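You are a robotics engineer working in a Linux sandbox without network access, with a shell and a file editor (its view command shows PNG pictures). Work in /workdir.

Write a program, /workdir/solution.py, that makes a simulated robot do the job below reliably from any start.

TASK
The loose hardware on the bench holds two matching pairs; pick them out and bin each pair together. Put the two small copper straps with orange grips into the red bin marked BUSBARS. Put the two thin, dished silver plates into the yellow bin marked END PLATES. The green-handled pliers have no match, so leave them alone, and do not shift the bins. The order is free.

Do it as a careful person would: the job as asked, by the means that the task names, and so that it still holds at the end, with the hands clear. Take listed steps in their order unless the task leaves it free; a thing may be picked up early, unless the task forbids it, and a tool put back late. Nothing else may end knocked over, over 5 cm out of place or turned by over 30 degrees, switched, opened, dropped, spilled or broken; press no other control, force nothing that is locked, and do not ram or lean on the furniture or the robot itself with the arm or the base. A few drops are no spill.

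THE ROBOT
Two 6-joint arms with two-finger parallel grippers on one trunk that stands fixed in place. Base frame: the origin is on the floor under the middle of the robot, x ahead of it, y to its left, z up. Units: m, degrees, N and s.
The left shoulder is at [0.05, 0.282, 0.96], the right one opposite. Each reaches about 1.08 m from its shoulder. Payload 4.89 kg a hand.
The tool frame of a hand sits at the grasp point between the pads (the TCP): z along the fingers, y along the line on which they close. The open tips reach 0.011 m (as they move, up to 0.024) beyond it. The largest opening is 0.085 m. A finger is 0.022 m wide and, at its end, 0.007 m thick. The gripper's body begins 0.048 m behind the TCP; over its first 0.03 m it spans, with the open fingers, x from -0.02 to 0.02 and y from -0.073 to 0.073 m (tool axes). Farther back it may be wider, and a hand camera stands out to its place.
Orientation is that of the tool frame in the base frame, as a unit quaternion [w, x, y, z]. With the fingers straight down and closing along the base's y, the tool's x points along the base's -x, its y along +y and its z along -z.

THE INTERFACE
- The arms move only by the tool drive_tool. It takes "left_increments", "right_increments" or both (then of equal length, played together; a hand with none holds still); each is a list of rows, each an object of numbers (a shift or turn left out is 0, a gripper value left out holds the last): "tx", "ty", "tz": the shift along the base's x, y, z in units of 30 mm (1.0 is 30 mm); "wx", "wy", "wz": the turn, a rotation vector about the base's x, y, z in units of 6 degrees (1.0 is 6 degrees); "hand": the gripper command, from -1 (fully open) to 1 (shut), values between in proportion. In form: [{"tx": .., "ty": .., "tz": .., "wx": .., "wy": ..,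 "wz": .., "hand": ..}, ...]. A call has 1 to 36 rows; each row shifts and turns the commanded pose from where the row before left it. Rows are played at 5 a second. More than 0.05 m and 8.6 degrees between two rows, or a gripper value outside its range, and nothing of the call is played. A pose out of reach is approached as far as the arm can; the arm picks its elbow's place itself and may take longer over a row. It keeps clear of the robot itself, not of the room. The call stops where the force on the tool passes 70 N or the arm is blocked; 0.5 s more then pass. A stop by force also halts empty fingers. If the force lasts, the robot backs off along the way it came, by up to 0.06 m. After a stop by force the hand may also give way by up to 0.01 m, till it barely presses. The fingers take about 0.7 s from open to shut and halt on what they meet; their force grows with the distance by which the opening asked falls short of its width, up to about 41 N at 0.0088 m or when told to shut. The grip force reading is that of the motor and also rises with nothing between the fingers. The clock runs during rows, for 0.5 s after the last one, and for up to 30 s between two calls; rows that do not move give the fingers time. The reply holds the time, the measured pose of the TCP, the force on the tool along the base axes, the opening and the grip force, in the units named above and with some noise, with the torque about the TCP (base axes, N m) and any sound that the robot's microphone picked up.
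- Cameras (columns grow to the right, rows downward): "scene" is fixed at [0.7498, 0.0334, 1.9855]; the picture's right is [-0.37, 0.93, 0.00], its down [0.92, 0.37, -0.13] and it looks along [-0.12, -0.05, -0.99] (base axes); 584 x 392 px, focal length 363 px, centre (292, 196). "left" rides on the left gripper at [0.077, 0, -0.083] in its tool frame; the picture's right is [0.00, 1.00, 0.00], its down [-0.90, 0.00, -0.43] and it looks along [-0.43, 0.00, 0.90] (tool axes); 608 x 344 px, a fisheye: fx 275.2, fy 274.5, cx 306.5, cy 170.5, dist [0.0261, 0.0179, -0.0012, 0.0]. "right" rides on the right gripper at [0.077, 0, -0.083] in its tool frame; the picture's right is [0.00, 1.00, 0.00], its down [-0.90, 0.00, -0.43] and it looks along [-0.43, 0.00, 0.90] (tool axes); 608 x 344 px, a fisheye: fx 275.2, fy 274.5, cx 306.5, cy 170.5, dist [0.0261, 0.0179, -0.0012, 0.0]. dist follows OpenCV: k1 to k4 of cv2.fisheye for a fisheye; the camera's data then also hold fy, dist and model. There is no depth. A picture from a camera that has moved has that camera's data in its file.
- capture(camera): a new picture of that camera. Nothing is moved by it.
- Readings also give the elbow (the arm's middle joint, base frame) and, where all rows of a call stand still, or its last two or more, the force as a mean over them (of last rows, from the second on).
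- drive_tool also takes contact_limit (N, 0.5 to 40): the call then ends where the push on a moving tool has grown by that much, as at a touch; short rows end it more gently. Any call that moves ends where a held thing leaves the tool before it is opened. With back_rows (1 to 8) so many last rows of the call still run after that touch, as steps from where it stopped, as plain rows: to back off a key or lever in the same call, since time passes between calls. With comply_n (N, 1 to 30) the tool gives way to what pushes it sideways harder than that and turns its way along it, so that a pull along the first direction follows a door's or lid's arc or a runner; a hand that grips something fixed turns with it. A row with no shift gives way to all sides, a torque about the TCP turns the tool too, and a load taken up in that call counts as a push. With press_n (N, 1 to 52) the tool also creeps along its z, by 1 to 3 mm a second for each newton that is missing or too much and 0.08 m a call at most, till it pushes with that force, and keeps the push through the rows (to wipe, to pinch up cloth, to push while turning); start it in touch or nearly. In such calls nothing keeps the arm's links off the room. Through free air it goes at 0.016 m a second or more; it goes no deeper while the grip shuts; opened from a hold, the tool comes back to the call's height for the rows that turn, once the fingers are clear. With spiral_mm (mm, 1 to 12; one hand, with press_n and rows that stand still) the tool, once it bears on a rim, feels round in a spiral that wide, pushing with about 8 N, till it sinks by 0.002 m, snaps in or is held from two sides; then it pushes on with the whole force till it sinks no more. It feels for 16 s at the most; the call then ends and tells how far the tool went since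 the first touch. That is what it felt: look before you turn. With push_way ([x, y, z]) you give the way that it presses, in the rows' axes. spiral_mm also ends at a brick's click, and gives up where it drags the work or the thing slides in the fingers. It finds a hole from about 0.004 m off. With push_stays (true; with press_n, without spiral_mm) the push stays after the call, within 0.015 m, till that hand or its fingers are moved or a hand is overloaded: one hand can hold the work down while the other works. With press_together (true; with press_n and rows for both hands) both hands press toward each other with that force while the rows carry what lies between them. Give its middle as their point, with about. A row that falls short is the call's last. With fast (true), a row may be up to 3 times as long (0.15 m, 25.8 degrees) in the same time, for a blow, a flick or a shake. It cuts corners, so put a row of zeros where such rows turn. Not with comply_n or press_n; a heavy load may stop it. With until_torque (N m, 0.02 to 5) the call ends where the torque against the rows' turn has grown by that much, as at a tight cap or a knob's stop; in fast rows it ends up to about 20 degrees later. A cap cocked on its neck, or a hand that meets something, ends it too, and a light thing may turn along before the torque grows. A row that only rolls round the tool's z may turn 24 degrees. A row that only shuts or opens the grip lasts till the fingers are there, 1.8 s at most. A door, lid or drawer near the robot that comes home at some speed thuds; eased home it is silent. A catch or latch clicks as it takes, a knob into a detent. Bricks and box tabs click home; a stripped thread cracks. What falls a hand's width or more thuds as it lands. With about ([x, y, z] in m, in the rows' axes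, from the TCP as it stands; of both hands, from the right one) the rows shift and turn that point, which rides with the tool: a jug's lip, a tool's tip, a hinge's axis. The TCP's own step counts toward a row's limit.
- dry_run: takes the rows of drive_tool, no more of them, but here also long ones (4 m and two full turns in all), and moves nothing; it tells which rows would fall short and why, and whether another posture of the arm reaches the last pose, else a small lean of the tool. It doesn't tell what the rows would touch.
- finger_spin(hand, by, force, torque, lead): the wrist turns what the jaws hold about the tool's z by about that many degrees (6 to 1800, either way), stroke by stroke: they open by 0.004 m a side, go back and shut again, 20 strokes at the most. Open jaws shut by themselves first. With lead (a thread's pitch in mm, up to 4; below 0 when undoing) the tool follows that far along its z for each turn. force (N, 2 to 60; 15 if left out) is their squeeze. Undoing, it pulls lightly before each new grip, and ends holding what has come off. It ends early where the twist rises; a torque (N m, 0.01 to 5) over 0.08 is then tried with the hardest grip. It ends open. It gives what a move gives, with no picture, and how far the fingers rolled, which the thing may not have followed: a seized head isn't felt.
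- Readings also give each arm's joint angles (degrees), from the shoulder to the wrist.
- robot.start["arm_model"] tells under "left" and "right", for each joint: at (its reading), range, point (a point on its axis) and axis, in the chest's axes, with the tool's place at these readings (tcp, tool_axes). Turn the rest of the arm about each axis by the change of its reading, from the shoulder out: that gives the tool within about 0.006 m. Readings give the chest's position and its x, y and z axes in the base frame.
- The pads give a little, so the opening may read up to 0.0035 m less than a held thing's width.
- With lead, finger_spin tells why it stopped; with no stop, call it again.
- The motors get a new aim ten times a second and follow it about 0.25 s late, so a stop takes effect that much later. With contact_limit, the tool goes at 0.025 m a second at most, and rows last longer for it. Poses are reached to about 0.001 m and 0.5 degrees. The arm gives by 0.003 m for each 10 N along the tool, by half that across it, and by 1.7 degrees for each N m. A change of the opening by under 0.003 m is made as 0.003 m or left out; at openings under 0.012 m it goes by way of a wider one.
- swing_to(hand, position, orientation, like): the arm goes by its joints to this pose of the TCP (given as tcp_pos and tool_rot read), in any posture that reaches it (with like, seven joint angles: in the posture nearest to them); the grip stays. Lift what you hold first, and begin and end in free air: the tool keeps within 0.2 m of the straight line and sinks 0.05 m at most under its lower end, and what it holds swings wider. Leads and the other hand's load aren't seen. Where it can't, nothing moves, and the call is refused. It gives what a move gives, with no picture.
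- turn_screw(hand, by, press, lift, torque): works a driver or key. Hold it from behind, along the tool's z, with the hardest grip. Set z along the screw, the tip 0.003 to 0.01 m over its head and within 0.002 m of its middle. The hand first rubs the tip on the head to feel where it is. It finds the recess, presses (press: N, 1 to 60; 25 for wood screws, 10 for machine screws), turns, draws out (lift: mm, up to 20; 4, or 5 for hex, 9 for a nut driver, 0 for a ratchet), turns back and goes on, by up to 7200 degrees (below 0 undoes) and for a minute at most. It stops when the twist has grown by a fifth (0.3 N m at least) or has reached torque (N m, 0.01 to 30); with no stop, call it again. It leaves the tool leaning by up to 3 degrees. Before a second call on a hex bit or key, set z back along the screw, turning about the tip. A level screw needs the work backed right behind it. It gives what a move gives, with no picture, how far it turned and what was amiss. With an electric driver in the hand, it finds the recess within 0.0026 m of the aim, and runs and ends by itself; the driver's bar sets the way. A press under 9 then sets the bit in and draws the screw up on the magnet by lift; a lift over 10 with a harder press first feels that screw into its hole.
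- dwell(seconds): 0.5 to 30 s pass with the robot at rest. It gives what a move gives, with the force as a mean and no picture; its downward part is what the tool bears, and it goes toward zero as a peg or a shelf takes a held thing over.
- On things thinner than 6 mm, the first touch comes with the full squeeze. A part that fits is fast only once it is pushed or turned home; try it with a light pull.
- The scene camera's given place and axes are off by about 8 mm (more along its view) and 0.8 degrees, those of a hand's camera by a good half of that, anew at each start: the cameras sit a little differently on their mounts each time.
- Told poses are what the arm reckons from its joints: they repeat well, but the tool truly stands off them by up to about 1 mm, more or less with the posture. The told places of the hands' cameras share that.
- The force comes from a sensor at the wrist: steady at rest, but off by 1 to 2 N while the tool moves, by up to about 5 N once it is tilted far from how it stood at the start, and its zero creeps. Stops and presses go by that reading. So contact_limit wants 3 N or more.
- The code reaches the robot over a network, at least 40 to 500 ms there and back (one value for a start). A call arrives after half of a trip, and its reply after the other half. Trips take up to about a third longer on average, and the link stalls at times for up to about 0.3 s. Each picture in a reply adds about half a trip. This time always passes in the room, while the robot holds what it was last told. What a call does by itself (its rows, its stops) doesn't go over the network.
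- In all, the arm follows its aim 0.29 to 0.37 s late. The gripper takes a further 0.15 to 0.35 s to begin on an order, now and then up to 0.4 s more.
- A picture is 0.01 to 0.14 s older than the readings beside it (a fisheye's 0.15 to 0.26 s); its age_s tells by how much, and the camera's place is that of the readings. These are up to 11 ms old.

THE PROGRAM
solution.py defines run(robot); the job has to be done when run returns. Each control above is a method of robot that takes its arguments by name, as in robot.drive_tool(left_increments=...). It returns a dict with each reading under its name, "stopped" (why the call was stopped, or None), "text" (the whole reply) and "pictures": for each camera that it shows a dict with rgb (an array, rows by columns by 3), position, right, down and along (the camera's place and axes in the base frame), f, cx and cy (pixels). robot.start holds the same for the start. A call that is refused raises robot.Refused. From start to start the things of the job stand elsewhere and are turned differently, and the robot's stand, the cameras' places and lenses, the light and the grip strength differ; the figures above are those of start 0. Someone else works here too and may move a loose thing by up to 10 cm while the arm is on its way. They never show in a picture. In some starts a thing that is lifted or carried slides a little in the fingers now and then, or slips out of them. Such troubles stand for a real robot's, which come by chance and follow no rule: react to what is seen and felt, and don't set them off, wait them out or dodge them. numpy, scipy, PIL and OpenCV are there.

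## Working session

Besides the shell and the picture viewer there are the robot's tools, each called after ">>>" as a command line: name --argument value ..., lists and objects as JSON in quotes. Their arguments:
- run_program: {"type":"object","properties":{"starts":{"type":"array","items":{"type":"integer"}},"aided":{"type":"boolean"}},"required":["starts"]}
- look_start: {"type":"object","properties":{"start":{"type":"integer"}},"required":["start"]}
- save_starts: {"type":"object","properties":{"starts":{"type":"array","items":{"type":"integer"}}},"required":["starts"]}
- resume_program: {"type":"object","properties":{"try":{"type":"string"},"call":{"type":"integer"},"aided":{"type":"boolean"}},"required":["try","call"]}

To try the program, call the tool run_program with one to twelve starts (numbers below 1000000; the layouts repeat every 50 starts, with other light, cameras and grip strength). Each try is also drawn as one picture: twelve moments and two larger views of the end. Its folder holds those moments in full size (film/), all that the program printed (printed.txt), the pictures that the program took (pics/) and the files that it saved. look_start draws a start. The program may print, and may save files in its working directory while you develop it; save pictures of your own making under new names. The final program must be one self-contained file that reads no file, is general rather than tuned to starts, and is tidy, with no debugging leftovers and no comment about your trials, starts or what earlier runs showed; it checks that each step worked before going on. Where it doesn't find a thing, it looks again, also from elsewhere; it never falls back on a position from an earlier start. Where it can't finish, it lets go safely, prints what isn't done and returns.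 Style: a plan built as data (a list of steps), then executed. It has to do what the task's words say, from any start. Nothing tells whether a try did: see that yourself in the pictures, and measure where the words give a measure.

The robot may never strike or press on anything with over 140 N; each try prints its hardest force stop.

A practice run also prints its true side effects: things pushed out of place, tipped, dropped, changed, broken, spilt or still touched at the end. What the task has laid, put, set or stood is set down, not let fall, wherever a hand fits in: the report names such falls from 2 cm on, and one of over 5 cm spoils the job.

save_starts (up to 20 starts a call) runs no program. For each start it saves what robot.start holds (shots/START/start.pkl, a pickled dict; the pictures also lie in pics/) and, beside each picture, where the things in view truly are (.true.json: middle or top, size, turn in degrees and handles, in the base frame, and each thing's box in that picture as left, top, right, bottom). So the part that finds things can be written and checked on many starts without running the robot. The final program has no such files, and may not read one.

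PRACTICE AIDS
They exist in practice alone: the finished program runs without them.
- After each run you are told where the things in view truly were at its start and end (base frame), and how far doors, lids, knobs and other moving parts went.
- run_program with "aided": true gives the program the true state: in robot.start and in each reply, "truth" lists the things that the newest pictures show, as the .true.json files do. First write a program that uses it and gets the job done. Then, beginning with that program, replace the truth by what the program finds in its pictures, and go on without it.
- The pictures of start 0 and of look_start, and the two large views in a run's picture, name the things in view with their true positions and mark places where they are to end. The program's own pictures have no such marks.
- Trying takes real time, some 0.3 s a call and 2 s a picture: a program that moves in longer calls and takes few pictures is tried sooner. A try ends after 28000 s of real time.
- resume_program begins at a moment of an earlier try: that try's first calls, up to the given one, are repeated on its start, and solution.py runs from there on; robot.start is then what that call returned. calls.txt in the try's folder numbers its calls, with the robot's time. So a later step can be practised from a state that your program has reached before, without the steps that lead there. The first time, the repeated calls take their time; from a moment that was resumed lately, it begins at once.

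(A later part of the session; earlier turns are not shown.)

```bash
cd /workdir && cat dev/debug.py dev/build.sh; head -20 runs/025_start0/printed.txt; ls dev runs
```

```text
# ======================= development wrapper =======================
import pickle, time, traceback
np.set_printoptions(suppress=True, precision=3, linewidth=200)
_G = dict(truth=[], n=0, t=0, all={})
def _conv(ts):
    L = []
    for t in ts:
        if 'yaw' not in t: continue
        k = {'copper busbar': 'strap', 'pliers': 'pliers', 'end plate': 'plate', 'parts bin': 'bin'}.get(t['name'], t['name'])
        L.append((k, np.array(t['centre']), t['yaw'] - (90 if k == 'bin' else 0), t.get('tilt', 0)))
    return L
class _Robot:
    def __init__(s, r): s.r = r; s.start = r.start
    def __getattr__(s, name):
        def call(**kw):
            rep = getattr(s.r, name)(**kw); _G['n'] += 1
            if 't' in rep: _G['t'] = rep['t']
            if name == 'capture':
                _G['truth'] = rep.get('truth', []); _G['cam'] = kw['camera']; _G['pic'] = _G.get('pic', 0) + 1
            if rep.get('stopped'): print('      [%d] stop: %s' % (_G['n'], rep['stopped'][:90]))
            if name == 'dry_run' and 'fall short' in rep['text']: print('      [%d] dry: %s' % (_G['n'], rep['text'][:200]))
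            return rep
        return call
_View_init = View.__init__
def _vi(self, picture, mount=None, hidden=()):
    _View_init(self, picture, mount, hidden)
    self.dbg = dict(picture={k: v for k, v in picture.items() if k != 'rgb'}, mount=mount, hidden=hidden, truth=_G['truth'], call=_G['n'], cam=_G['cam'])
View.__init__ = _vi
_learn = World.learn
_LOG = []
def _dl(self, view):
    job = _G['job']; arm = job.arms.get(view.dbg['cam'])
    view.dbg.update(edge=self.edge, things=[astuple(t) for t in self.things], stage=_G.get('stage'),
                    tool=arm and tuple(arm.pose), opening=arm and arm.opening, load=arm and arm.load and (arm.load.thing.kind, tuple(arm.load.grip)))
    _LOG.append(view.dbg)
    T = _conv(_G['truth']); t0 = time.process_time()
    if USE_TRUTH and view.calibrated:
        e = find_edge(view, self.spots(0, view.eye[1])[0] if self.knows_edge() else None)
        if e and e[2] < max(0.004, self.edge[2]): self.edge = e
        seen = []; held = arm.load and carried(arm.pose, arm.load.grip.p[None])[0]
        for kind in SIZE:
            F = []
            for k, c, yaw, tilt in T:
                if k == 'bin' and kind in ('red', 'yellow'):
                    o = self.bin(kind)
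                    if o is None or norm(o.xy - c[:2]) > 0.11: continue
                elif k != kind: continue
                if c[2] > BENCH + 0.04 and k != 'bin': continue
                inb = k != 'bin' and self.bin_at(c[:2])
                if k == 'plate' and inb: continue
                F.append(Thing(kind, c[:2].copy(), yaw, 0.003, BENCH + (BIN_FLOOR if inb else 0)))
            seen += self.merge(view, F, 0.14)
    else:
        seen = _learn(self, view)
    out = []
    for t in seen:
        c = [x for x in T if x[0] == (t.kind if t.kind not in ('red', 'yellow') else 'bin')]
        c = min(c, key=lambda x: norm(x[1][:2] - t.xy), default=None)
        if c is not None and norm(c[1][:2] - t.xy) < 0.08:
            e = (t.xy - c[1][:2]) * 1000
            out.append('%s(%.3f,%.3f,%.0f e%.0f,%.0f,%.0f d%.1f)' % (t.kind, *t.xy, t.yaw, *e, wrap(t.yaw - c[2], 180 if t.kind in BIN_FOR else 360), t.doubt * 1000))
        else: out.append('%s(%.3f,%.3f,%.0f %sd%.1f)' % (t.kind, *t.xy, t.yaw, 'NOTRUTH ' if T else '', t.doubt * 1000))
    print('    [%d] look %s h%.2f edge %.3f/%.3f %s cpu%.1f' % (_G['n'], view.dbg['cam'], view.eye[2] - BENCH, *self.edge[:2], ' '.join(out), time.process_time() - t0))
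    if arm and arm.load and T:
        want = compose(arm.pose, arm.load.grip); c = [x for x in T if x[0] == arm.load.thing.kind]
        c = min(c, key=lambda x: norm(x[1] - want.p), default=None)
        if c is not None: print('        in hand: off (tool axes, mm)', ((c[1] - want.p) @ arm.pose.R * 1000).round(1), 'yaw', c[2], 'want %.0f' % heading(want.R[:, 0]), 'tilt', c[3], 'want %.0f' % np.degrees(np.arccos(abs(want.R[2, 2]))))
    return seen
World.learn = _dl
def _trace(cls, name):
    f = getattr(cls, name)
    def g(self, *a, **k):
        th = a[0] if a and isinstance(a[0], Thing) else None
        print('[%d] t=%.0f %s %s' % (_G['n'], _G['t'], name, '%s %s %.0f' % (th.kind, th.xy, th.yaw) if th else ''))
        _G['stage'] = name
        return f(self, *a, **k)
    setattr(cls, name, g)
for _n in 'survey pick set_down slide pinch lay check inspect'.split(): _trace(Job, _n)
def _timed(name, show):
    f = globals()[name]
    def g(*a, **k):
        t0 = time.process_time(); r = f(*a, **k)
        print('    %s %s cpu%.1f' % (name, show(r) if r else r, time.process_time() - t0)); return r
    globals()[name] = g
_lean = lambda p: np.degrees(np.arccos(np.clip(-p.R[2, 2], -1, 1)))
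_timed('plan_pick', lambda r: '%s cost %.2f w %.3f op %.3f lean %.0f relay %s' % (r.side, r.cost, r.width, r.opening, _lean(r.pose), r.relay))
_timed('plan_slide', lambda r: '%s cost %.2f len %.2f to %s turn %.0f' % (r.side, r.cost, norm(np.diff(r.path.p, axis=0)).sum(), r.path.p[-1, :2], heading((r.path.R[-1] @ r.path.R[0].T)[:, 0])))
_timed('plan_pinch', lambda r: '%s cost %.2f psi %.0f from %s grip %s' % (r.side, r.cost, heading(r.pose.R[:, 2]), r.approach.p - r.pose.p, r.grip.p))
_touch = Arm.touch
def _dt(self, *a, **k):
    try: r = _touch(self, *a, **k)
    finally: print('    [%d] touch %.1f mm' % (_G['n'], (self.pose.p[2] - a[0].p[2]) * 1000))
    return r
Arm.touch = _dt
_take = Arm.take
def _dk(self, load):
    try: _take(self, load)
    finally: print('    [%d] take opening %.4f' % (_G['n'], self.opening))
Arm.take = _dk
_ji = Job.__init__
def _dj(self, robot): _ji(self, robot); _G['job'] = self
Job.__init__ = _dj
_run = run
def run(robot):
    try: _run(_Robot(robot))
    except Exception: traceback.print_exc(file=__import__('sys').stdout)
    print('end t=%.0f calls %d pics %d cpu %.0f' % (_G['t'], _G['n'], _G.get('pic', 0), time.process_time()))
    pickle.dump(_LOG, open('views.pkl', 'wb'))
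#!/bin/bash
# build.sh final | debug | truth
cd /workdir
cat dev/src/[a-z]_*.py > solution.py
case $1 in
 debug) echo "USE_TRUTH = False" >> solution.py; cat dev/debug.py >> solution.py;;
 truth) echo "USE_TRUTH = True" >> solution.py; cat dev/debug.py >> solution.py;;
esac
python -c "import ast;ast.parse(open('/workdir/solution.py').read())" && wc -l solution.py
dir 1 mode 0 yaw -103.0 -> -103.0 off [-0. -1.] went 0.097 z 0.8882 [0.1, -5.7, 14.4] None
dir -1 mode 0 yaw -103.0 -> -103.0 off [ 1. 10.] went -0.060 z 0.8887 [0.8, -0.8, 2.9] stopped in row 5 (right hand): the force on the tool passed its limit at 70 N (the readings are from after the stop); the commanded pose is now the measured one
dir -1 mode 1 yaw -103.0 -> -103.0 off [2. 2.] went -0.096 z 0.8881 [3.3, 1.7, 11.7] None
dir 1 mode 1 yaw -103.0 -> -102.0 off [1. 1.] went 0.095 z 0.8883 [1.3, -1.5, 12.4] None
dir -1 mode 2 yaw -102.0 -> -102.0 off [ 3. 18.] went -0.063 z 0.8887 [1.8, 0.4, 2.5] stopped in row 7 (right hand): the force on the tool passed its limit at 70 N (the readings are from after the stop); the commanded pose is now the measured one
dir -1 mode 2 yaw -102.0 -> -102.0 off [-0. -2.] went -0.094 z 0.8884 [0.9, 5.1, 12.5] None
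dir 1 mode 0 yaw -120.0 -> -120.0 off [-1.  5.] went 0.072 z 0.8886 [0.3, 0.1, 0.5] stopped in row 5 (right hand): the held thing left the tool; the commanded pose is now the measured one
dir -1 mode 0 yaw -120.0 -> -121.0 off [ 1. 46.] went -0.093 z 0.8887 [-4.6, 5.9, 18.0] None
dir -1 mode 1 yaw -121.0 -> -121.0 off [3. 6.] went -0.097 z 0.8883 [2.8, -1.4, 13.2] None
dir 1 mode 1 yaw -121.0 -> -120.0 off [1. 1.] went 0.096 z 0.8885 [1.0, -0.4, 12.3] None
dir -1 mode 2 yaw -120.0 -> -120.0 off [2. 3.] went -0.095 z 0.8884 [2.2, 4.8, 11.6] None
dir 1 mode 2 yaw -120.0 -> -120.0 off [0. 1.] went 0.095 z 0.8885 [1.3, -4.1, 12.3] None
dir -1 mode 0 yaw -138.0 -> -140.0 off [ 5. 15.] went -0.095 z 0.8883 [-1.2, 3.9, 15.0] None
dir 1 mode 0 yaw -140.0 -> -141.0 off [-0. -1.] went 0.095 z 0.8880 [2.0, -3.1, 15.3] None
dir -1 mode 1 yaw -141.0 -> -141.0 off [ 1. -1.] went -0.096 z 0.8884 [3.6, -0.1, 11.6] None
dir 1 mode 1 yaw -141.0 -> -143.0 off [ -3. -12.] went 0.093 z 0.8888 [-0.6, -0.4, 3.2] stopped in row 7 (right hand): the held thing left the tool; the commanded pose is now the measured one
dir -1 mode 2 yaw -143.0 -> -142.0 off [4. 3.] went -0.095 z 0.8886 [1.0, 4.6, 13.1] None
dir 1 mode 2 yaw -142.0 -> -142.0 off [2. 2.] went 0.095 z 0.8886 [2.2, -4.4, 12.9] None
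dir -1 mode 0 yaw -160.0 -> -160.0 off [5. 1.] went -0.094 z 0.8884 [1.0, 6.1, 14.8] None
dir 1 mode 0 yaw -160.0 -> -160.0 off [3. 1.] went 0.094 z 0.8884 [0.5, -6.0, 16.3] None
dev:
base.py
build.sh
debug.py
kin.py
lib.py
m0.png
m1.png
m2.png
m3.png
mont.py
out
peek.py
pt.py
res.pkl
seam.py
sheet.py
src
t1.py
t2.py
t3.py
t4.py
t5.py
t6.py
vt.py
z.png
z2.png

runs:
002_start0
003_start0
004_start0
005_start0
006_start0
007_start0
008_start0
009_start0
010_start0
013_start0
014_start0
015_start0
016_start0
017_start0
018_start0
019_start0
020_start0
021_start0
022_start0
023_start0
024_start0
025_start0
```

```bash
cd /workdir && cat runs/025_start0/printed.txt | tail -n +21; ls runs/025_start0; tail -n 45 solution.py; sed -n 168,174p dev/src/d_plan.py
```

```text
dir -1 mode 1 yaw -160.0 -> -166.0 off [12. 13.] went -0.096 z 0.8884 [3.4, 2.0, 11.1] None
dir 1 mode 1 yaw -166.0 -> -166.0 off [-0. -1.] went 0.097 z 0.8880 [0.9, 1.0, 12.6] None
dir -1 mode 2 yaw -166.0 -> -166.0 off [-1. -1.] went -0.094 z 0.8884 [0.7, 4.2, 12.5] None
dir 1 mode 2 yaw -166.0 -> -166.0 off [-2. -2.] went 0.094 z 0.8884 [-0.1, -4.3, 13.2] None
dir -1 mode 0 yaw -184.0 -> 176.0 off [-1. -1.] went -0.094 z 0.8886 [1.7, 6.6, 17.8] None
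dir 1 mode 0 yaw 176.0 -> 176.0 off [-2. -1.] went 0.095 z 0.8886 [0.1, -5.6, 14.2] None
dir -1 mode 1 yaw 176.0 -> 176.0 off [-1. -1.] went -0.096 z 0.8887 [4.2, 1.6, 12.1] None
dir 1 mode 1 yaw 176.0 -> 177.0 off [-1. -0.] went 0.098 z 0.8887 [2.8, 2.0, 11.3] None
dir -1 mode 2 yaw 177.0 -> 177.0 off [-1. -1.] went -0.095 z 0.8885 [1.4, 4.5, 11.3] None
dir 1 mode 2 yaw 177.0 -> 176.0 off [-2. -1.] went 0.095 z 0.8884 [2.5, -4.7, 11.7] None
dir -1 mode 0 yaw 194.0 -> -166.0 off [-1. -2.] went -0.093 z 0.8885 [1.1, 7.1, 17.0] None
dir 1 mode 0 yaw -166.0 -> -165.0 off [-1. -1.] went 0.093 z 0.8886 [0.9, -5.8, 17.0] None
dir -1 mode 1 yaw -165.0 -> -165.0 off [ 0. -1.] went -0.096 z 0.8884 [3.6, 1.6, 11.2] None
dir 1 mode 1 yaw -165.0 -> -165.0 off [-1. -1.] went 0.097 z 0.8886 [-0.2, 2.0, 12.0] None
dir -1 mode 2 yaw -165.0 -> -165.0 off [-1. -1.] went -0.096 z 0.8885 [0.8, 1.6, 11.8] None
dir 1 mode 2 yaw -165.0 -> -167.0 off [-2. -3.] went 0.094 z 0.8884 [-0.2, -0.6, 2.3] stopped in row 7 (right hand): the held thing left the tool; the commanded pose is now the measured one
calls.txt
film
film.png
pics
printed.txt
solution.py
            mount, score = fit_mount(picture, self.pose)
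            if score > self.mount_score:
                self.mount, self.mount_score = mount, score
        finger = finger_points(self.opening)
        tip = finger[:, 2] - tip_reach(self.opening)
        parts = [part * [1, s, 1] for part in (finger[tip > -0.039], finger[tip < -0.03]) for s in (1, -1)]
        parts.append(grid([-0.02, 0.02], [-0.05, 0, 0.05], [-0.048, -0.07]))
        if self.load:
            parts.append(carried(self.load.grip, hull_of(self.load.thing.kind) * [1.15, 1.3, 1.5]))
        return View(picture, self.mount, [carried(self.pose, part) for part in parts])


def tr(robot,arm):
    r=robot.capture(camera='right')
    t=min((t for t in r['truth'] if t['name']=='end plate' and t['centre'][0]<0.85),key=lambda t:norm(np.array(t['centre'][:2])-arm.pose.p[:2]))
    return Thing('plate',np.array(t['centre'][:2]),t['yaw'])
def run(robot):
    np.set_printoptions(suppress=True,precision=4,linewidth=200)
    A=Arm(robot,'right');J=-0.071
    def drag(x,y,a):
        goal=Pose(np.array([x,y,A.pose.p[2]]),turn('z',a)@A.pose.R)
        for _ in range(4):
            n=int(norm(goal.p-A.pose.p)/0.008)+1
            rep=robot.drive_tool(right_increments=([{'tx':0.}]*3+A.rows_to(between(A.pose,goal,n)))[:36],press_n=12);A.read(rep);A.aim=A.pose
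            if not rep['stopped'] and n<=33: break
    def regrip(pl):
        A.move(shifted(A.pose,0.014*UP))
        R=min((turn('z',pl.yaw+k)@DOWN for k in (90,-90)),key=lambda R:gap_between(Pose(A.pose.p,R),A.pose)[1])
        P=Pose(pl.point([0,0,0.0287]),R);A.move(shifted(P,0.007*UP));A.touch(P,0.005,0.005,4)
    pl=tr(robot,A);drag(0.68,-0.22,0);s=1
    for i in range(36):
        mode=i//2%3
        pl=tr(robot,A)
        if norm(pl.xy-A.pose.p[:2])>0.006: regrip(pl)
        a=0 if i%6 or not i else (-18 if i<30 else 18)
        ang=np.radians(pl.yaw+a);ext=0.074*abs(np.sin(ang))+0.044*abs(np.cos(ang))
        drag(0.68,J-s*(ext+0.05),a)
        y0=A.pose.p[1]
        if mode==0: rep=robot.drive_tool(right_increments=[{'tx':0.}]*3+[{'ty':s*0.049/0.03}]*2,press_n=16)
        elif mode==1: rep=robot.drive_tool(right_increments=[{'tz':-0.005/0.03},{'tx':0.},{'tx':0.},{'ty':s*0.098/0.03},{'tx':0.},{'tx':0.},{'tz':0.005/0.03}],fast=True)
        else: rep=robot.drive_tool(right_increments=[{'tz':-0.005/0.03},{'tx':0.},{'tx':0.},{'ty':s*0.049/0.03},{'ty':s*0.049/0.03},{'tx':0.},{'tx':0.},{'tz':0.005/0.03}],fast=True)
        A.read(rep);A.aim=A.pose
        new=tr(robot,A);off=(new.xy-A.pose.p[:2])*1000
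        print('dir',s,'mode',mode,'yaw',pl.yaw+a,'->',new.yaw,'off',off.round(),'went %.3f'%(A.pose.p[1]-y0),'z %.4f'%A.pose.p[2],rep['right_ft_force'],rep['stopped'])
        if s*(new.xy[1]-J)+ext>0.02: s=-s
    poses = compose(middles, inverted(grip))
    drop = height - SIZE['strap'][2] / 2
    costs = np.where(drop < 0.015, 60 * drop + leans[lean, 0] / 30, np.inf)
    if not bin_:
        costs += 3 * np.abs(spots[spot, 1] - SIGN[side] * 0.1) + crowding(
            slack(other(side), Pose(spots + 0.02 * UP, DOWN))[spot], 0, 10)
    solids, corners = world.solids(strap, bin_), corners_of(body)
```

```bash
cd /workdir && cat dev/pt.py dev/t4.py; cat dev/peek.py; cat dev/lib.py | head -60; cat runs/019_start0/printed.txt | head -150
```

```text
import sys,pickle,json,time,types,glob
import numpy as np,cv2
S=types.ModuleType('S');sys.modules['S']=S
exec(compile(''.join(open(f).read() for f in sorted(glob.glob('dev/src/[a-d]_*.py'))),'sol','exec'),S.__dict__)
EDGE=[586,536,536,486,586,536,486,536,536,586,586,536,486,536,536,536,536,586,586,586]
JOINT=[70,70,120,120,170,120,170,120,120,70,70,70,120,120,170,70,170,120,120,120]
def truth(s):
    out={}
    for r in (s%50,s%50+50,s%50+100):
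      for c in ['scene','left','right']:
        for t in json.load(open(f'shots/{r}/pics/000_{c}.true.json'))['things']: out[(t['name'],tuple(t['centre']))]=t
    return conv(list(out.values()))
def conv(ts):
    bins=sorted(t['centre'][1] for t in ts if t['name']=='parts bin');L=[]
    for t in ts:
        k={'copper busbar':'strap','pliers':'pliers','end plate':'plate'}.get(t['name']) or ('red' if t['centre'][1]>np.mean(bins) else 'yellow')
        L.append(S.Thing(k,np.array(t['centre'][:2]),t['yaw']-(90 if t['name']=='parts bin' else 0),0.003))
    return L
def world(s):
    w=S.World();w.edge=(EDGE[s]/1000+0.003,0,0.003);w.things=truth(s);w.joint=(-JOINT[s]/1000-0.002,0.003)
    if not w.of_kind('pliers'):
        for r in pickle.load(open('dev/res.pkl','rb')):
            if r['s']==s and r['cam']!='scene':
                d=[d for d in r['D'] if d[0]=='pliers']
                if d: w.things.append(S.Thing('pliers',d[0][1],d[0][2],0.005));break
    return w
NOW={s:S.joints_for(s,S.Pose(np.array([0.4,-0.5*g,1.2]),S.DOWN)) for s,g in S.SIGN.items()}
import sys; sys.path.insert(0,'dev')
from pt import *
np.set_printoptions(suppress=True,precision=2,linewidth=200)
def job(s):
    w=world(s);o=[f'== {s} edge {EDGE[s]} '+' '.join(f'{b.kind}{b.xy}/{S.wrap(b.yaw):.0f}' for b in w.of_kind('red','yellow'))]
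    if len(sys.argv)>2: w.things=[t for t in w.things if t.kind!='strap']
    for st in w.unsorted('strap'):
        t0=time.time();p=S.plan_pick(w,st,NOW)
        if not p: o.append(f'  strap {st.xy} NONE');continue
        pl=S.plan_place(w,p.side,st,S.compose(S.inverted(p.pose),S.frame_of(st)),p.width,None if p.relay else w.bin('red'),NOW)
        o.append(f'  strap {st.xy} {p.side} cost {p.cost:.2f} w {p.width} op {p.opening:.3f} lean {np.degrees(np.arccos(-p.pose.R[2,2])):.0f} relay {p.relay} | '+(f'place {pl.cost:.2f} lean {np.degrees(np.arccos(-pl.pose.R[2,2])):.0f}' if pl else 'NOPLACE')+f' t {time.time()-t0:.1f}')
        if pl and not p.relay: st.xy,st.yaw,st.base=pl.thing.xy,pl.thing.yaw,pl.thing.base
        else: w.things.remove(st)
    t0=time.time();opts=S.pinch_options(w,None)
    o.append('  opts '+' '.join(f'{c:.1f}{sd[0]}{k}/{r}' for c,sd,k,r in opts[:8])+f' t {time.time()-t0:.1f}')
    for k in range(2):
        t0=time.time();L=[(S.plan_slide(w,p,opts,NOW),p) for p in w.unsorted('plate')];L=[l for l in L if l[0]]
        if not L: o.append('  plate NONE');break
        sl,p=min(L,key=lambda l:l[0].cost);start=p.xy,p.yaw
        p.xy=sl.path.p[-1,:2];p.yaw=p.yaw+S.heading((sl.path.R[-1]@sl.path.R[0].T)[:,0])
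        pi=S.plan_pinch(w,p,opts)
        lay=pi and S.plan_lay(w,pi.side,p,pi.grip)
        o.append(f'  plate {start[0]}/{S.wrap(start[1],180):.0f} {sl.side} X{int(sl.crosses)} cost {sl.cost:.2f} len {S.norm(np.diff(sl.path.p,axis=0)).sum():.2f} -> {p.xy}/{S.wrap(p.yaw,180):.0f} | '+(f'pinch {pi.side} {pi.cost:.2f} psi {S.heading(pi.pose.R[:,2]):.0f} from {pi.approach.p-pi.pose.p} | way {lay.way} last {lay.stages[-1]}' if pi else 'NOPINCH')+f' t {time.time()-t0:.1f}')
        w.things.remove(p)
    return '\n'.join(o)
if __name__=='__main__':
    from multiprocessing import Pool
    with Pool(2) as p:
        for r in p.imap(job,eval(sys.argv[1])): print(r)
def run(robot):
    s=robot.start
    for k in s:
        if k.startswith(('right_','left_')) or k in('t','stopped'): print(k,s[k])
    for cam in ('scene','right'):
        r=robot.capture(camera=cam)
        for t in r.get('truth',[]):
            if 'yaw' in t: print(cam,t['name'],t['centre'],t['yaw'],t['tilt'])
import numpy as np, cv2, pickle, json
from scipy.spatial.transform import Rotation as Rot
def quat2R(q): return Rot.from_quat([q[1],q[2],q[3],q[0]]).as_matrix()
def R2quat(R):
    q=Rot.from_matrix(R).as_quat(); return [float(q[3]),float(q[0]),float(q[1]),float(q[2])]
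DOWN=np.diag([-1.,1,-1])
def Rz(d): return Rot.from_euler('z',d,degrees=True).as_matrix()
def Ry(d): return Rot.from_euler('y',d,degrees=True).as_matrix()
def Rx(d): return Rot.from_euler('x',d,degrees=True).as_matrix()
class Arm:
    def __init__(s,robot,side):
        s.r=robot;s.side=side;s.last=robot.start;s.sync(robot.start)
    def sync(s,rep):
        s.last=rep
        s.p=np.array(rep[s.side+'_tcp_pos']);s.R=quat2R(rep[s.side+'_tool_rot'])
    def rows(s,p,R,step=0.04,turn=7.5,hand=None):
        d=np.array(p)-s.p; w=Rot.from_matrix(R@s.R.T).as_rotvec(degrees=True)
        n=max(1,int(np.ceil(max(np.linalg.norm(d)/step,np.linalg.norm(w)/turn))))
        row=dict(zip(['tx','ty','tz','wx','wy','wz'],map(float,list(d/n/0.03)+list(w/n/6))))
        if hand is not None: row['hand']=hand
        return [dict(row) for _ in range(n)]
    def go(s,p,R=None,step=0.04,turn=7.5,hand=None,**kw):
        R=s.R if R is None else R
        rows=s.rows(p,R,step,turn,hand)
        for i in range(0,len(rows),36):
            rep=s.r.drive_tool(**{s.side+'_increments':rows[i:i+36]},**kw); s.sync(rep)
            if rep['stopped']: break
        return rep
    def grip(s,h):
        rep=s.r.drive_tool(**{s.side+'_increments':[{'hand':h}]}); s.sync(rep); return rep
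    def show(s,tag=''):
        l=s.last;k=s.side
        print(tag,'t',l['t'],'p',l[k+'_tcp_pos'],'F',l[k+'_ft_force'],'T',l[k+'_wrist_torque'],'w',l[k+'_gripper_width'],'gf',l[k+'_finger_force'],'j',l[k+'_joint angles'],'stop',l['stopped'])
    def cam(s,pos,R):
        return s.go(np.array(pos)-R@np.array([0.077,0,-0.083]),R)
def axang(a,t):
    K=np.array([[0,-a[2],a[1]],[a[2],0,-a[0]],[-a[1],a[0],0]])
    return np.eye(3)+np.sin(t)*K+(1-np.cos(t))*K@K
class Kin:
    def __init__(s,start,side):
        m=start['arm_model'][side]; k=[0,1,3,4,5,6]
        C=np.array(start['chest axes']).T; o=np.array(start['chest position'])
        s.q0=np.array(m['at'])[k]; s.rng=np.array(m['range'])[k]
        s.pt=np.array(m['point'])[k]@C.T+o; s.ax=np.array(m['axis'])[k]@C.T; s.ax/=np.linalg.norm(s.ax,axis=1)[:,None]
        s.tcp=C@np.array(m['tcp'])+o; s.R0=C@np.array(m['tool_axes']).T
    def fk(s,q):
        R=np.eye(3);t=np.zeros(3);P=[];A=[]
        for i in range(6):
            P.append(R@s.pt[i]+t);A.append(R@s.ax[i])
            Ri=axang(s.ax[i],np.radians(q[i]-s.q0[i]))
            t=t+R@(s.pt[i]-Ri@s.pt[i]);R=R@Ri
        return R@s.tcp+t,R@s.R0,np.array(P),np.array(A)
    def ik(s,p,R,q):
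        q=np.array(q,float)
        for it in range(100):
            pp,RR,P,A=s.fk(q)
            e=np.r_[p-pp,0.3*Rot.from_matrix(R@RR.T).as_rotvec()]
            if np.linalg.norm(e)<1e-4: return q
            J=np.vstack([np.cross(A,pp-P).T,0.3*A.T])
            d=np.degrees(J.T@np.linalg.solve(J@J.T+1e-4*np.eye(6),e))
[0] t=0 survey 
    [7] look scene h1.13 edge 0.581/0.007 red(0.919,0.093,-86 e-10,-9,0 d17.9) yellow(0.908,-0.138,-180 e-12,-7,0 d18.0) strap(0.613,-0.139,72 e-11,-6,2 d18.0) strap(0.787,0.312,108 e-8,-7,-2 d18.2) plate(0.685,0.080,10 e-10,-6,-1 d17.8) plate(0.743,-0.326,77 e-11,-5,-0 d18.4) pliers(0.716,0.433,0 NOTRUTH d18.6) cpu0.9
[7] t=10 inspect red [0.919 0.093] -86
    [12] look right h0.42 edge 0.581/0.007 strap(0.795,0.319,110 e0,0,0 d3.0) strap(0.624,-0.133,-110 e0,0,0 d3.0) plate(0.695,0.086,-169 e0,0,0 d3.0) plate(0.754,-0.321,-103 e0,0,0 d3.0) red(0.929,0.102,-86 e0,0,0 d3.0) yellow(0.920,-0.131,-180 e0,0,0 d3.0) cpu0.0
[12] t=21 inspect pliers [0.716 0.433] 0
    [20] look left h0.22 edge 0.591/0.000 strap(0.795,0.319,110 e0,0,0 d3.0) strap(0.624,-0.133,-110 e0,0,0 d3.0) plate(0.695,0.086,-169 e0,0,0 d3.0) plate(0.754,-0.321,-103 e0,0,0 d3.0) pliers(0.721,0.431,0 e0,0,0 d3.0) red(0.929,0.102,-86 e0,0,0 d3.0) yellow(0.920,-0.131,-180 e0,0,0 d3.0) cpu0.0
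[20] t=37 pick strap [ 0.624 -0.133] -110
    plan_pick left cost 1.93 w 0.044 op 0.068 lean 16 relay False cpu3.9
    [25] look left h0.24 edge 0.592/0.000 strap(0.795,0.319,110 e0,0,0 d3.0) strap(0.624,-0.133,-110 e0,0,0 d3.0) plate(0.695,0.086,-169 e0,0,0 d3.0) plate(0.754,-0.321,-103 e0,0,0 d3.0) red(0.929,0.102,-86 e0,0,0 d3.0) yellow(0.920,-0.131,-180 e0,0,0 d3.0) cpu0.0
    [29] look left h0.14 edge 0.592/0.000 strap(0.795,0.319,110 e0,0,0 d3.0) strap(0.664,-0.218,-107 e0,0,0 d3.0) plate(0.695,0.086,-169 e0,0,0 d3.0) plate(0.754,-0.321,-103 e0,0,0 d3.0) red(0.929,0.102,-86 e0,0,0 d3.0) yellow(0.920,-0.131,-180 e0,0,0 d3.0) cpu0.0
    plan_pick left cost 1.57 w 0.044 op 0.068 lean 16 relay False cpu2.6
    [36] look left h0.24 edge 0.592/0.000 strap(0.795,0.319,110 e0,0,0 d3.0) strap(0.664,-0.218,-107 e0,0,0 d3.0) plate(0.695,0.086,-169 e0,0,0 d3.0) plate(0.754,-0.321,-103 e0,0,0 d3.0) red(0.929,0.102,-86 e0,0,0 d3.0) yellow(0.920,-0.131,-180 e0,0,0 d3.0) cpu0.0
    [40] look left h0.14 edge 0.592/0.000 strap(0.795,0.319,110 e0,0,0 d3.0) strap(0.664,-0.218,-107 e0,0,0 d3.0) plate(0.695,0.086,-169 e0,0,0 d3.0) plate(0.754,-0.321,-103 e0,0,0 d3.0) red(0.929,0.102,-86 e0,0,0 d3.0) yellow(0.920,-0.131,-180 e0,0,0 d3.0) cpu0.0
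    [41] take opening 0.0440
[42] t=82 set_down strap [ 0.664 -0.218] -107
    [47] look left h0.33 edge 0.592/0.000 strap(0.795,0.319,110 e0,0,0 d3.0) plate(0.695,0.086,-169 e0,0,0 d3.0) plate(0.754,-0.321,-103 e0,0,0 d3.0) pliers(0.721,0.431,0 e0,0,0 d3.0) red(0.929,0.102,-86 e0,0,0 d3.0) yellow(0.920,-0.131,-180 e0,0,0 d3.0) cpu0.0
        in hand: off (tool axes, mm) [ 0.3  0.1 -0.4] yaw -86.0 want -86 tilt 0 want 0
      [50] stop: stopped in row 3 (left hand): the force on the tool changed by as much as was asked; the c
    [50] touch -1.8 mm
[52] t=106 check strap [0.965 0.105] -86
[52] t=106 inspect strap [0.965 0.105] -86
    [58] look left h0.34 edge 0.592/0.000 strap(0.795,0.319,110 e0,0,0 d3.0) strap(0.966,0.105,-86 e0,0,0 d3.0) plate(0.695,0.086,-169 e0,0,0 d3.0) plate(0.754,-0.321,-103 e0,0,0 d3.0) pliers(0.721,0.431,0 e0,0,0 d3.0) red(0.929,0.102,-86 e0,0,0 d3.0) yellow(0.920,-0.131,-180 e0,0,0 d3.0) cpu0.0
[58] t=111 pick strap [0.795 0.319] 110
    plan_pick left cost 4.26 w 0.044 op 0.068 lean 8 relay False cpu6.7
    [63] look left h0.31 edge 0.592/0.000 strap(0.795,0.319,110 e0,0,0 d3.0) strap(0.966,0.105,-86 e0,0,0 d3.0) plate(0.695,0.086,-169 e0,0,0 d3.0) plate(0.754,-0.321,-103 e0,0,0 d3.0) pliers(0.721,0.431,0 e0,0,0 d3.0) red(0.929,0.102,-86 e0,0,0 d3.0) yellow(0.920,-0.131,-180 e0,0,0 d3.0) cpu0.0
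    [67] look left h0.13 edge 0.592/0.000 strap(0.795,0.319,110 e0,0,0 d3.0) strap(0.966,0.105,-86 e0,0,0 d3.0) plate(0.695,0.086,-169 e0,0,0 d3.0) plate(0.754,-0.321,-103 e0,0,0 d3.0) pliers(0.721,0.431,0 e0,0,0 d3.0) red(0.929,0.102,-86 e0,0,0 d3.0) yellow(0.920,-0.131,-180 e0,0,0 d3.0) cpu0.0
    [68] take opening 0.0440
[69] t=145 set_down strap [0.795 0.319] 110
    [74] look left h0.32 edge 0.592/0.000 strap(0.966,0.105,-86 e0,0,0 d3.0) plate(0.695,0.086,-169 e0,0,0 d3.0) plate(0.754,-0.321,-103 e0,0,0 d3.0) pliers(0.721,0.431,0 e0,0,0 d3.0) red(0.929,0.102,-86 e0,0,0 d3.0) yellow(0.920,-0.131,-180 e0,0,0 d3.0) cpu0.0
        in hand: off (tool axes, mm) [1.6 0.4 1. ] yaw 93.0 want 93 tilt 16 want 16
      [77] stop: stopped in row 3 (left hand): the force on the tool changed by as much as was asked; the c
    [77] touch -1.6 mm
[79] t=165 check strap [0.893 0.099] 93
[79] t=165 inspect strap [0.893 0.099] 93
    [88] look right h0.25 edge 0.592/0.000 strap(0.966,0.105,-86 e0,0,0 d3.0) strap(0.893,0.100,93 e0,0,0 d3.0) plate(0.695,0.086,-169 e0,0,0 d3.0) plate(0.754,-0.321,-103 e0,0,0 d3.0) pliers(0.721,0.431,0 e0,0,0 d3.0) red(0.929,0.102,-86 e0,0,0 d3.0) yellow(0.920,-0.131,-180 e0,0,0 d3.0) cpu0.0
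[88] t=184 slide plate [0.695 0.086] -169
    plan_pinch None cpu0.0
    plan_slide left cost 1.12 len 0.08 to [0.622 0.06 ] turn -1 cpu0.4
    [96] look left h0.31 edge 0.590/0.003 strap(0.893,0.100,93 e0,0,0 d3.0) strap(0.966,0.105,-86 e0,0,0 d3.0) plate(0.695,0.086,-169 e0,0,0 d3.0) plate(0.754,-0.321,-103 e0,0,0 d3.0) pliers(0.721,0.431,0 e0,0,0 d3.0) red(0.929,0.102,-86 e0,0,0 d3.0) yellow(0.920,-0.131,-180 e0,0,0 d3.0) cpu0.0
    [101] look left h0.24 edge 0.591/-0.007 strap(0.893,0.100,93 e0,0,0 d3.0) strap(0.966,0.105,-86 e0,0,0 d3.0) plate(0.695,0.086,-169 e0,0,0 d3.0) plate(0.754,-0.321,-103 e0,0,0 d3.0) pliers(0.721,0.431,0 e0,0,0 d3.0) red(0.929,0.102,-86 e0,0,0 d3.0) yellow(0.920,-0.131,-180 e0,0,0 d3.0) cpu0.0
    [105] look left h0.14 edge 0.591/-0.001 strap(0.893,0.100,93 e0,0,0 d3.0) strap(0.966,0.105,-86 e0,0,0 d3.0) plate(0.695,0.086,-169 e0,0,0 d3.0) plate(0.754,-0.321,-103 e0,0,0 d3.0) pliers(0.721,0.431,0 e0,0,0 d3.0) red(0.929,0.102,-86 e0,0,0 d3.0) yellow(0.920,-0.131,-180 e0,0,0 d3.0) cpu0.0
      [106] stop: stopped in row 10 (left hand): the force on the tool changed by as much as was asked; the 
    [106] touch -0.3 mm
      [108] stop: stopped in row 1 (left hand): the held thing left the tool; the commanded pose is now the 
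    [113] look left h0.24 edge 0.590/0.001 strap(0.893,0.100,93 e0,0,0 d3.0) strap(0.966,0.105,-86 e0,0,0 d3.0) plate(0.754,-0.321,-103 e0,0,0 d3.0) plate(0.629,0.062,-170 e0,0,0 d3.0) pliers(0.721,0.431,0 e0,0,0 d3.0) red(0.929,0.102,-86 e0,0,0 d3.0) yellow(0.920,-0.131,-180 e0,0,0 d3.0) cpu0.0
    plan_pinch right cost 0.74 psi 10 from [-0.039 -0.007  0.   ] grip [0.    0.    0.076] cpu0.1
[113] t=231 pinch plate [0.629 0.062] -170
    plan_pinch right cost 0.74 psi 10 from [-0.039 -0.007  0.   ] grip [0.    0.    0.076] cpu0.0
    [122] look right h0.13 edge 0.593/0.038 strap(0.893,0.100,93 e0,0,0 d3.0) strap(0.966,0.105,-86 e0,0,0 d3.0) plate(0.629,0.062,-170 e0,0,0 d3.0) plate(0.754,-0.321,-103 e0,0,0 d3.0) pliers(0.721,0.431,0 e0,0,0 d3.0) red(0.929,0.102,-86 e0,0,0 d3.0) yellow(0.920,-0.131,-180 e0,0,0 d3.0) cpu0.0
    [125] take opening 0.0060
[126] t=264 lay plate [0.629 0.062] -170
    [131] look right h0.39 edge 0.593/0.038 strap(0.893,0.100,93 e0,0,0 d3.0) strap(0.966,0.105,-86 e0,0,0 d3.0) plate(0.754,-0.321,-103 e0,0,0 d3.0) red(0.929,0.102,-86 e0,0,0 d3.0) yellow(0.920,-0.131,-180 e0,0,0 d3.0) cpu0.0
        in hand: off (tool axes, mm) [-4.6  0.7 10.3] yaw -174.0 want 0 tilt 60 want 60
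      [134] stop: stopped in row 10 (right hand): the force on the tool changed by as much as was asked; the
    [134] touch 10.8 mm
      [137] stop: stopped in row 8 (right hand): the force on the tool changed by as much as was asked; the 
    [137] touch -1.3 mm
[147] t=305 check plate [ 0.952 -0.131] -180
    [153] look right h0.35 edge 0.592/0.003 strap(0.893,0.100,93 e0,0,0 d3.0) strap(0.966,0.105,-86 e0,0,0 d3.0) plate(0.754,-0.321,-103 e0,0,0 d3.0) red(0.929,0.102,-86 e0,0,0 d3.0) yellow(0.921,-0.131,-180 e0,0,0 d3.0) cpu0.0
[153] t=310 slide plate [ 0.754 -0.321] -103
    plan_pinch None cpu0.0
    plan_slide right cost 2.49 len 0.41 to [0.622 0.03 ] turn -72 cpu0.3
    [158] look right h0.50 edge 0.592/0.003 strap(0.893,0.100,93 e0,0,0 d3.0) strap(0.966,0.105,-86 e0,0,0 d3.0) plate(0.754,-0.321,-103 e0,0,0 d3.0) red(0.929,0.102,-86 e0,0,0 d3.0) yellow(0.921,-0.131,-180 e0,0,0 d3.0) cpu0.0
    [163] look right h0.24 edge 0.592/0.003 strap(0.893,0.100,93 e0,0,0 d3.0) strap(0.966,0.105,-86 e0,0,0 d3.0) plate(0.754,-0.321,-103 e0,0,0 d3.0) red(0.929,0.102,-86 e0,0,0 d3.0) yellow(0.921,-0.131,-180 e0,0,0 d3.0) cpu0.0
    [167] look right h0.13 edge 0.592/0.003 strap(0.893,0.100,93 e0,0,0 d3.0) strap(0.966,0.105,-86 e0,0,0 d3.0) plate(0.754,-0.321,-103 e0,0,0 d3.0) red(0.929,0.102,-86 e0,0,0 d3.0) yellow(0.921,-0.131,-180 e0,0,0 d3.0) cpu0.0
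      [168] stop: stopped in row 10 (right hand): the force on the tool changed by as much as was asked; the
    [168] touch 0.0 mm
    [175] look right h0.24 edge 0.592/0.000 strap(0.893,0.100,93 e0,0,0 d3.0) strap(0.966,0.105,-86 e0,0,0 d3.0) plate(0.480,-0.002,2 e0,0,0 d3.0) pliers(0.721,0.431,0 e0,0,0 d3.0) red(0.929,0.102,-86 e0,0,0 d3.0) yellow(0.921,-0.131,-180 e0,0,0 d3.0) cpu0.0
[175] t=356 inspect plate [0.623 0.03 ] -175
    [180] look right h0.25 edge 0.592/0.000 strap(0.893,0.100,93 e0,0,0 d3.0) strap(0.966,0.105,-86 e0,0,0 d3.0) plate(0.480,-0.002,2 e0,0,0 d3.0) red(0.929,0.102,-86 e0,0,0 d3.0) yellow(0.921,-0.131,-180 e0,0,0 d3.0) cpu0.0
    [185] look right h0.52 edge 0.592/0.000 strap(0.893,0.100,93 e0,0,0 d3.0) strap(0.966,0.105,-86 e0,0,0 d3.0) plate(0.480,-0.002,2 e0,0,0 d3.0) red(0.929,0.102,-86 e0,0,0 d3.0) yellow(0.921,-0.131,-180 e0,0,0 d3.0) cpu0.0
    [193] look left h0.48 edge 0.591/-0.004 strap(0.893,0.100,93 e0,0,0 d3.0) strap(0.966,0.105,-86 e0,0,0 d3.0) plate(0.480,-0.002,2 e0,0,0 d3.0) red(0.929,0.102,-86 e0,0,0 d3.0) yellow(0.921,-0.131,-180 e0,0,0 d3.0) cpu0.0
Starting over: the plate is not where it was.
[193] t=382 survey 
    [197] look scene h1.13 edge 0.591/-0.004 red(0.929,0.102,-86 e0,0,0 d3.0) yellow(0.921,-0.131,-180 e0,0,0 d3.0) strap(0.893,0.100,93 e0,0,0 d3.0) strap(0.966,0.105,-86 e0,0,0 d3.0) pliers(0.721,0.431,0 NOTRUTH d3.0) cpu0.9
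[197] t=390 slide plate [ 0.48  -0.002] 2
    plan_pinch None cpu0.1
    plan_slide right cost 1.27 len 0.14 to [ 0.621 -0.   ] turn -2 cpu0.3
    [202] look right h0.31 edge 0.592/0.000 strap(0.893,0.100,93 e0,0,0 d3.0) strap(0.966,0.105,-86 e0,0,0 d3.0) plate(0.480,-0.002,2 e0,0,0 d3.0) red(0.929,0.102,-86 e0,0,0 d3.0) yellow(0.921,-0.131,-180 e0,0,0 d3.0) cpu0.0
    [207] look right h0.24 edge 0.591/-0.003 strap(0.893,0.100,93 e0,0,0 d3.0) strap(0.966,0.105,-86 e0,0,0 d3.0) plate(0.480,-0.002,2 e0,0,0 d3.0) red(0.929,0.102,-86 e0,0,0 d3.0) yellow(0.921,-0.131,-180 e0,0,0 d3.0) cpu0.0
    [211] look right h0.13 edge 0.592/0.000 strap(0.893,0.100,93 e0,0,0 d3.0) strap(0.966,0.105,-86 e0,0,0 d3.0) plate(0.480,-0.002,2 e0,0,0 d3.0) red(0.929,0.102,-86 e0,0,0 d3.0) yellow(0.921,-0.131,-180 e0,0,0 d3.0) cpu0.0
    [212] touch -4.6 mm
Starting over: the right hand found nothing where it should have touched.
[213] t=420 survey 
    [218] look scene h1.13 edge 0.592/0.000 red(0.929,0.102,-86 e0,0,0 d3.0) yellow(0.921,-0.131,-180 e0,0,0 d3.0) strap(0.893,0.100,93 e0,0,0 d3.0) strap(0.966,0.105,-86 e0,0,0 d3.0) pliers(0.721,0.431,0 NOTRUTH d3.0) cpu0.9
[218] t=428 slide plate [ 0.48  -0.002] 2
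    plan_pinch None cpu0.0
    plan_slide right cost 1.27 len 0.14 to [ 0.622 -0.   ] turn -2 cpu0.3
    [223] look right h0.31 edge 0.592/0.000 strap(0.893,0.100,93 e0,0,0 d3.0) strap(0.966,0.105,-86 e0,0,0 d3.0) plate(0.480,-0.002,2 e0,0,0 d3.0) red(0.929,0.102,-86 e0,0,0 d3.0) yellow(0.921,-0.131,-180 e0,0,0 d3.0) cpu0.0
    [228] look right h0.24 edge 0.592/-0.005 strap(0.893,0.100,93 e0,0,0 d3.0) strap(0.966,0.105,-86 e0,0,0 d3.0) plate(0.480,-0.002,2 e0,0,0 d3.0) red(0.929,0.102,-86 e0,0,0 d3.0) yellow(0.921,-0.131,-180 e0,0,0 d3.0) cpu0.0
    [232] look right h0.13 edge 0.591/-0.004 strap(0.893,0.100,93 e0,0,0 d3.0) strap(0.966,0.105,-86 e0,0,0 d3.0) plate(0.480,-0.002,2 e0,0,0 d3.0) red(0.929,0.102,-86 e0,0,0 d3.0) yellow(0.921,-0.131,-180 e0,0,0 d3.0) cpu0.0
    [233] touch -5.5 mm
Starting over: the right hand found nothing where it should have touched.
[234] t=458 survey 
    [239] look scene h1.13 edge 0.591/-0.004 red(0.929,0.102,-86 e0,0,0 d3.0) yellow(0.921,-0.131,-180 e0,0,0 d3.0) strap(0.893,0.100,93 e0,0,0 d3.0) strap(0.966,0.105,-86 e0,0,0 d3.0) pliers(0.721,0.431,0 NOTRUTH d3.0) cpu0.9
[239] t=466 slide plate [ 0.48  -0.002] 2
    plan_pinch None cpu0.0
    plan_slide right cost 1.27 len 0.14 to [ 0.621 -0.   ] turn -2 cpu0.3
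    [244] look right h0.31 edge 0.592/0.000 strap(0.893,0.100,93 e0,0,0 d3.0) strap(0.966,0.105,-86 e0,0,0 d3.0) plate(0.480,-0.002,2 e0,0,0 d3.0) red(0.929,0.102,-86 e0,0,0 d3.0) yellow(0.921,-0.131,-180 e0,0,0 d3.0) cpu0.0
    [249] look right h0.24 edge 0.591/0.000 strap(0.893,0.100,93 e0,0,0 d3.0) strap(0.966,0.105,-86 e0,0,0 d3.0) plate(0.480,-0.002,2 e0,0,0 d3.0) red(0.929,0.102,-86 e0,0,0 d3.0) yellow(0.921,-0.131,-180 e0,0,0 d3.0) cpu0.0
    [253] look right h0.13 edge 0.591/0.000 strap(0.893,0.100,93 e0,0,0 d3.0) strap(0.966,0.105,-86 e0,0,0 d3.0) plate(0.480,-0.002,2 e0,0,0 d3.0) red(0.929,0.102,-86 e0,0,0 d3.0) yellow(0.921,-0.131,-180 e0,0,0 d3.0) cpu0.0
    [254] touch -4.3 mm
Starting over: the right hand found nothing where it should have touched.
[255] t=496 survey 
    [260] look scene h1.13 edge 0.591/0.000 red(0.929,0.102,-86 e0,0,0 d3.0) yellow(0.921,-0.131,-180 e0,0,0 d3.0) strap(0.893,0.100,93 e0,0,0 d3.0) strap(0.966,0.105,-86 e0,0,0 d3.0) pliers(0.721,0.431,0 NOTRUTH d3.0) cpu0.8
[260] t=505 slide plate [ 0.48  -0.002] 2
    plan_pinch None cpu0.0
    plan_slide right cost 1.26 len 0.14 to [ 0.621 -0.   ] turn -2 cpu0.2
    [265] look right h0.31 edge 0.591/0.000 strap(0.893,0.100,93 e0,0,0 d3.0) strap(0.966,0.105,-86 e0,0,0 d3.0) plate(0.480,-0.002,2 e0,0,0 d3.0) red(0.929,0.102,-86 e0,0,0 d3.0) yellow(0.921,-0.131,-180 e0,0,0 d3.0) cpu0.0
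    [270] look right h0.24 edge 0.591/0.000 strap(0.893,0.100,93 e0,0,0 d3.0) strap(0.966,0.105,-86 e0,0,0 d3.0) plate(0.480,-0.002,2 e0,0,0 d3.0) red(0.929,0.102,-86 e0,0,0 d3.0) yellow(0.921,-0.131,-180 e0,0,0 d3.0) cpu0.0
    [274] look right h0.13 edge 0.591/0.000 strap(0.893,0.100,93 e0,0,0 d3.0) strap(0.966,0.105,-86 e0,0,0 d3.0) plate(0.480,-0.002,2 e0,0,0 d3.0) red(0.929,0.102,-86 e0,0,0 d3.0) yellow(0.921,-0.131,-180 e0,0,0 d3.0) cpu0.0
    [275] touch -5.8 mm
Starting over: the right hand found nothing where it should have touched.
[276] t=535 survey 
    [281] look scene h1.13 edge 0.591/0.000 red(0.929,0.102,-86 e0,0,0 d3.0) yellow(0.921,-0.131,-180 e0,0,0 d3.0) strap(0.893,0.100,93 e0,0,0 d3.0) strap(0.966,0.105,-86 e0,0,0 d3.0) pliers(0.721,0.431,0 NOTRUTH d3.0) cpu0.8
[281] t=543 slide plate [ 0.48  -0.002] 2
    plan_pinch None cpu0.0
    plan_slide right cost 1.26 len 0.14 to [ 0.621 -0.   ] turn -2 cpu0.3
    [286] look right h0.31 edge 0.591/0.000 strap(0.893,0.100,93 e0,0,0 d3.0) strap(0.966,0.105,-86 e0,0,0 d3.0) plate(0.480,-0.002,2 e0,0,0 d3.0) red(0.929,0.102,-86 e0,0,0 d3.0) yellow(0.921,-0.131,-180 e0,0,0 d3.0) cpu0.0
    [291] look right h0.24 edge 0.591/0.000 strap(0.893,0.100,93 e0,0,0 d3.0) strap(0.966,0.105,-86 e0,0,0 d3.0) plate(0.480,-0.002,2 e0,0,0 d3.0) red(0.929,0.102,-86 e0,0,0 d3.0) yellow(0.921,-0.131,-180 e0,0,0 d3.0) cpu0.0
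    [295] look right h0.13 edge 0.591/-0.005 strap(0.893,0.100,93 e0,0,0 d3.0) strap(0.966,0.105,-86 e0,0,0 d3.0) plate(0.480,-0.002,2 e0,0,0 d3.0) red(0.929,0.102,-86 e0,0,0 d3.0) yellow(0.921,-0.131,-180 e0,0,0 d3.0) cpu0.0
    [296] touch -5.2 mm
Starting over: the right hand found nothing where it should have touched.
[297] t=573 survey 
    [302] look scene h1.13 edge 0.591/-0.005 red(0.929,0.102,-86 e0,0,0 d3.0) yellow(0.921,-0.131,-180 e0,0,0 d3.0) strap(0.893,0.100,93 e0,0,0 d3.0) strap(0.966,0.105,-86 e0,0,0 d3.0) pliers(0.721,0.431,0 NOTRUTH d3.0) cpu0.9
[302] t=581 slide plate [ 0.48  -0.002] 2
    plan_pinch None cpu0.0
    plan_slide right cost 1.27 len 0.14 to [ 0.621 -0.   ] turn -2 cpu0.3
    [307] look right h0.31 edge 0.592/0.000 strap(0.893,0.100,93 e0,0,0 d3.0) strap(0.966,0.105,-86 e0,0,0 d3.0) plate(0.480,-0.002,2 e0,0,0 d3.0) red(0.929,0.102,-86 e0,0,0 d3.0) yellow(0.921,-0.131,-180 e0,0,0 d3.0) cpu0.0
    [312] look right h0.24 edge 0.592/0.002 strap(0.893,0.100,93 e0,0,0 d3.0) strap(0.966,0.105,-86 e0,0,0 d3.0) plate(0.480,-0.002,2 e0,0,0 d3.0) red(0.929,0.102,-86 e0,0,0 d3.0) yellow(0.921,-0.131,-180 e0,0,0 d3.0) cpu0.0
    [316] look right h0.13 edge 0.591/-0.008 strap(0.893,0.100,93 e0,0,0 d3.0) strap(0.966,0.105,-86 e0,0,0 d3.0) plate(0.480,-0.002,2 e0,0,0 d3.0) red(0.929,0.102,-86 e0,0,0 d3.0) yellow(0.921,-0.131,-180 e0,0,0 d3.0) cpu0.0
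    [317] touch -4.4 mm
Starting over: the right hand found nothing where it should have touched.
[318] t=611 survey 
    [323] look scene h1.13 edge 0.591/-0.008 red(0.929,0.102,-86 e0,0,0 d3.0) yellow(0.921,-0.131,-180 e0,0,0 d3.0) strap(0.893,0.100,93 e0,0,0 d3.0) strap(0.966,0.105,-86 e0,0,0 d3.0) pliers(0.721,0.431,0 NOTRUTH d3.0) cpu0.9
[323] t=619 slide plate [ 0.48  -0.002] 2
    plan_pinch None cpu0.0
    plan_slide right cost 1.27 len 0.14 to [ 0.621 -0.   ] turn -2 cpu0.3
    [328] look right h0.31 edge 0.591/0.000 strap(0.893,0.100,93 e0,0,0 d3.0) strap(0.966,0.105,-86 e0,0,0 d3.0) plate(0.480,-0.002,2 e0,0,0 d3.0) red(0.929,0.102,-86 e0,0,0 d3.0) yellow(0.921,-0.131,-180 e0,0,0 d3.0) cpu0.0
    [333] look right h0.24 edge 0.591/0.000 strap(0.893,0.100,93 e0,0,0 d3.0) strap(0.966,0.105,-86 e0,0,0 d3.0) plate(0.480,-0.002,2 e0,0,0 d3.0) red(0.929,0.102,-86 e0,0,0 d3.0) yellow(0.921,-0.131,-180 e0,0,0 d3.0) cpu0.0
    [337] look right h0.13 edge 0.591/0.000 strap(0.893,0.100,93 e0,0,0 d3.0) strap(0.966,0.105,-86 e0,0,0 d3.0) plate(0.480,-0.002,2 e0,0,0 d3.0) red(0.929,0.102,-86 e0,0,0 d3.0) yellow(0.921,-0.131,-180 e0,0,0 d3.0) cpu0.0
    [338] touch -5.6 mm
Starting over: the right hand found nothing where it should have touched.
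[339] t=649 survey 
    [344] look scene h1.13 edge 0.591/0.000 red(0.929,0.102,-86 e0,0,0 d3.0) yellow(0.921,-0.131,-180 e0,0,0 d3.0) strap(0.893,0.100,93 e0,0,0 d3.0) strap(0.966,0.105,-86 e0,0,0 d3.0) pliers(0.721,0.431,0 NOTRUTH d3.0) cpu0.8
[344] t=658 slide plate [ 0.48  -0.002] 2
    plan_pinch None cpu0.1
    plan_slide right cost 1.26 len 0.14 to [ 0.621 -0.   ] turn -2 cpu0.4
    [349] look right h0.31 edge 0.592/0.000 strap(0.893,0.100,93 e0,0,0 d3.0) strap(0.966,0.105,-86 e0,0,0 d3.0) plate(0.480,-0.002,2 e0,0,0 d3.0) red(0.929,0.102,-86 e0,0,0 d3.0) yellow(0.921,-0.131,-180 e0,0,0 d3.0) cpu0.0
    [354] look right h0.24 edge 0.591/-0.003 strap(0.893,0.100,93 e0,0,0 d3.0) strap(0.966,0.105,-86 e0,0,0 d3.0) plate(0.480,-0.002,2 e0,0,0 d3.0) red(0.929,0.102,-86 e0,0,0 d3.0) yellow(0.921,-0.131,-180 e0,0,0 d3.0) cpu0.0
```

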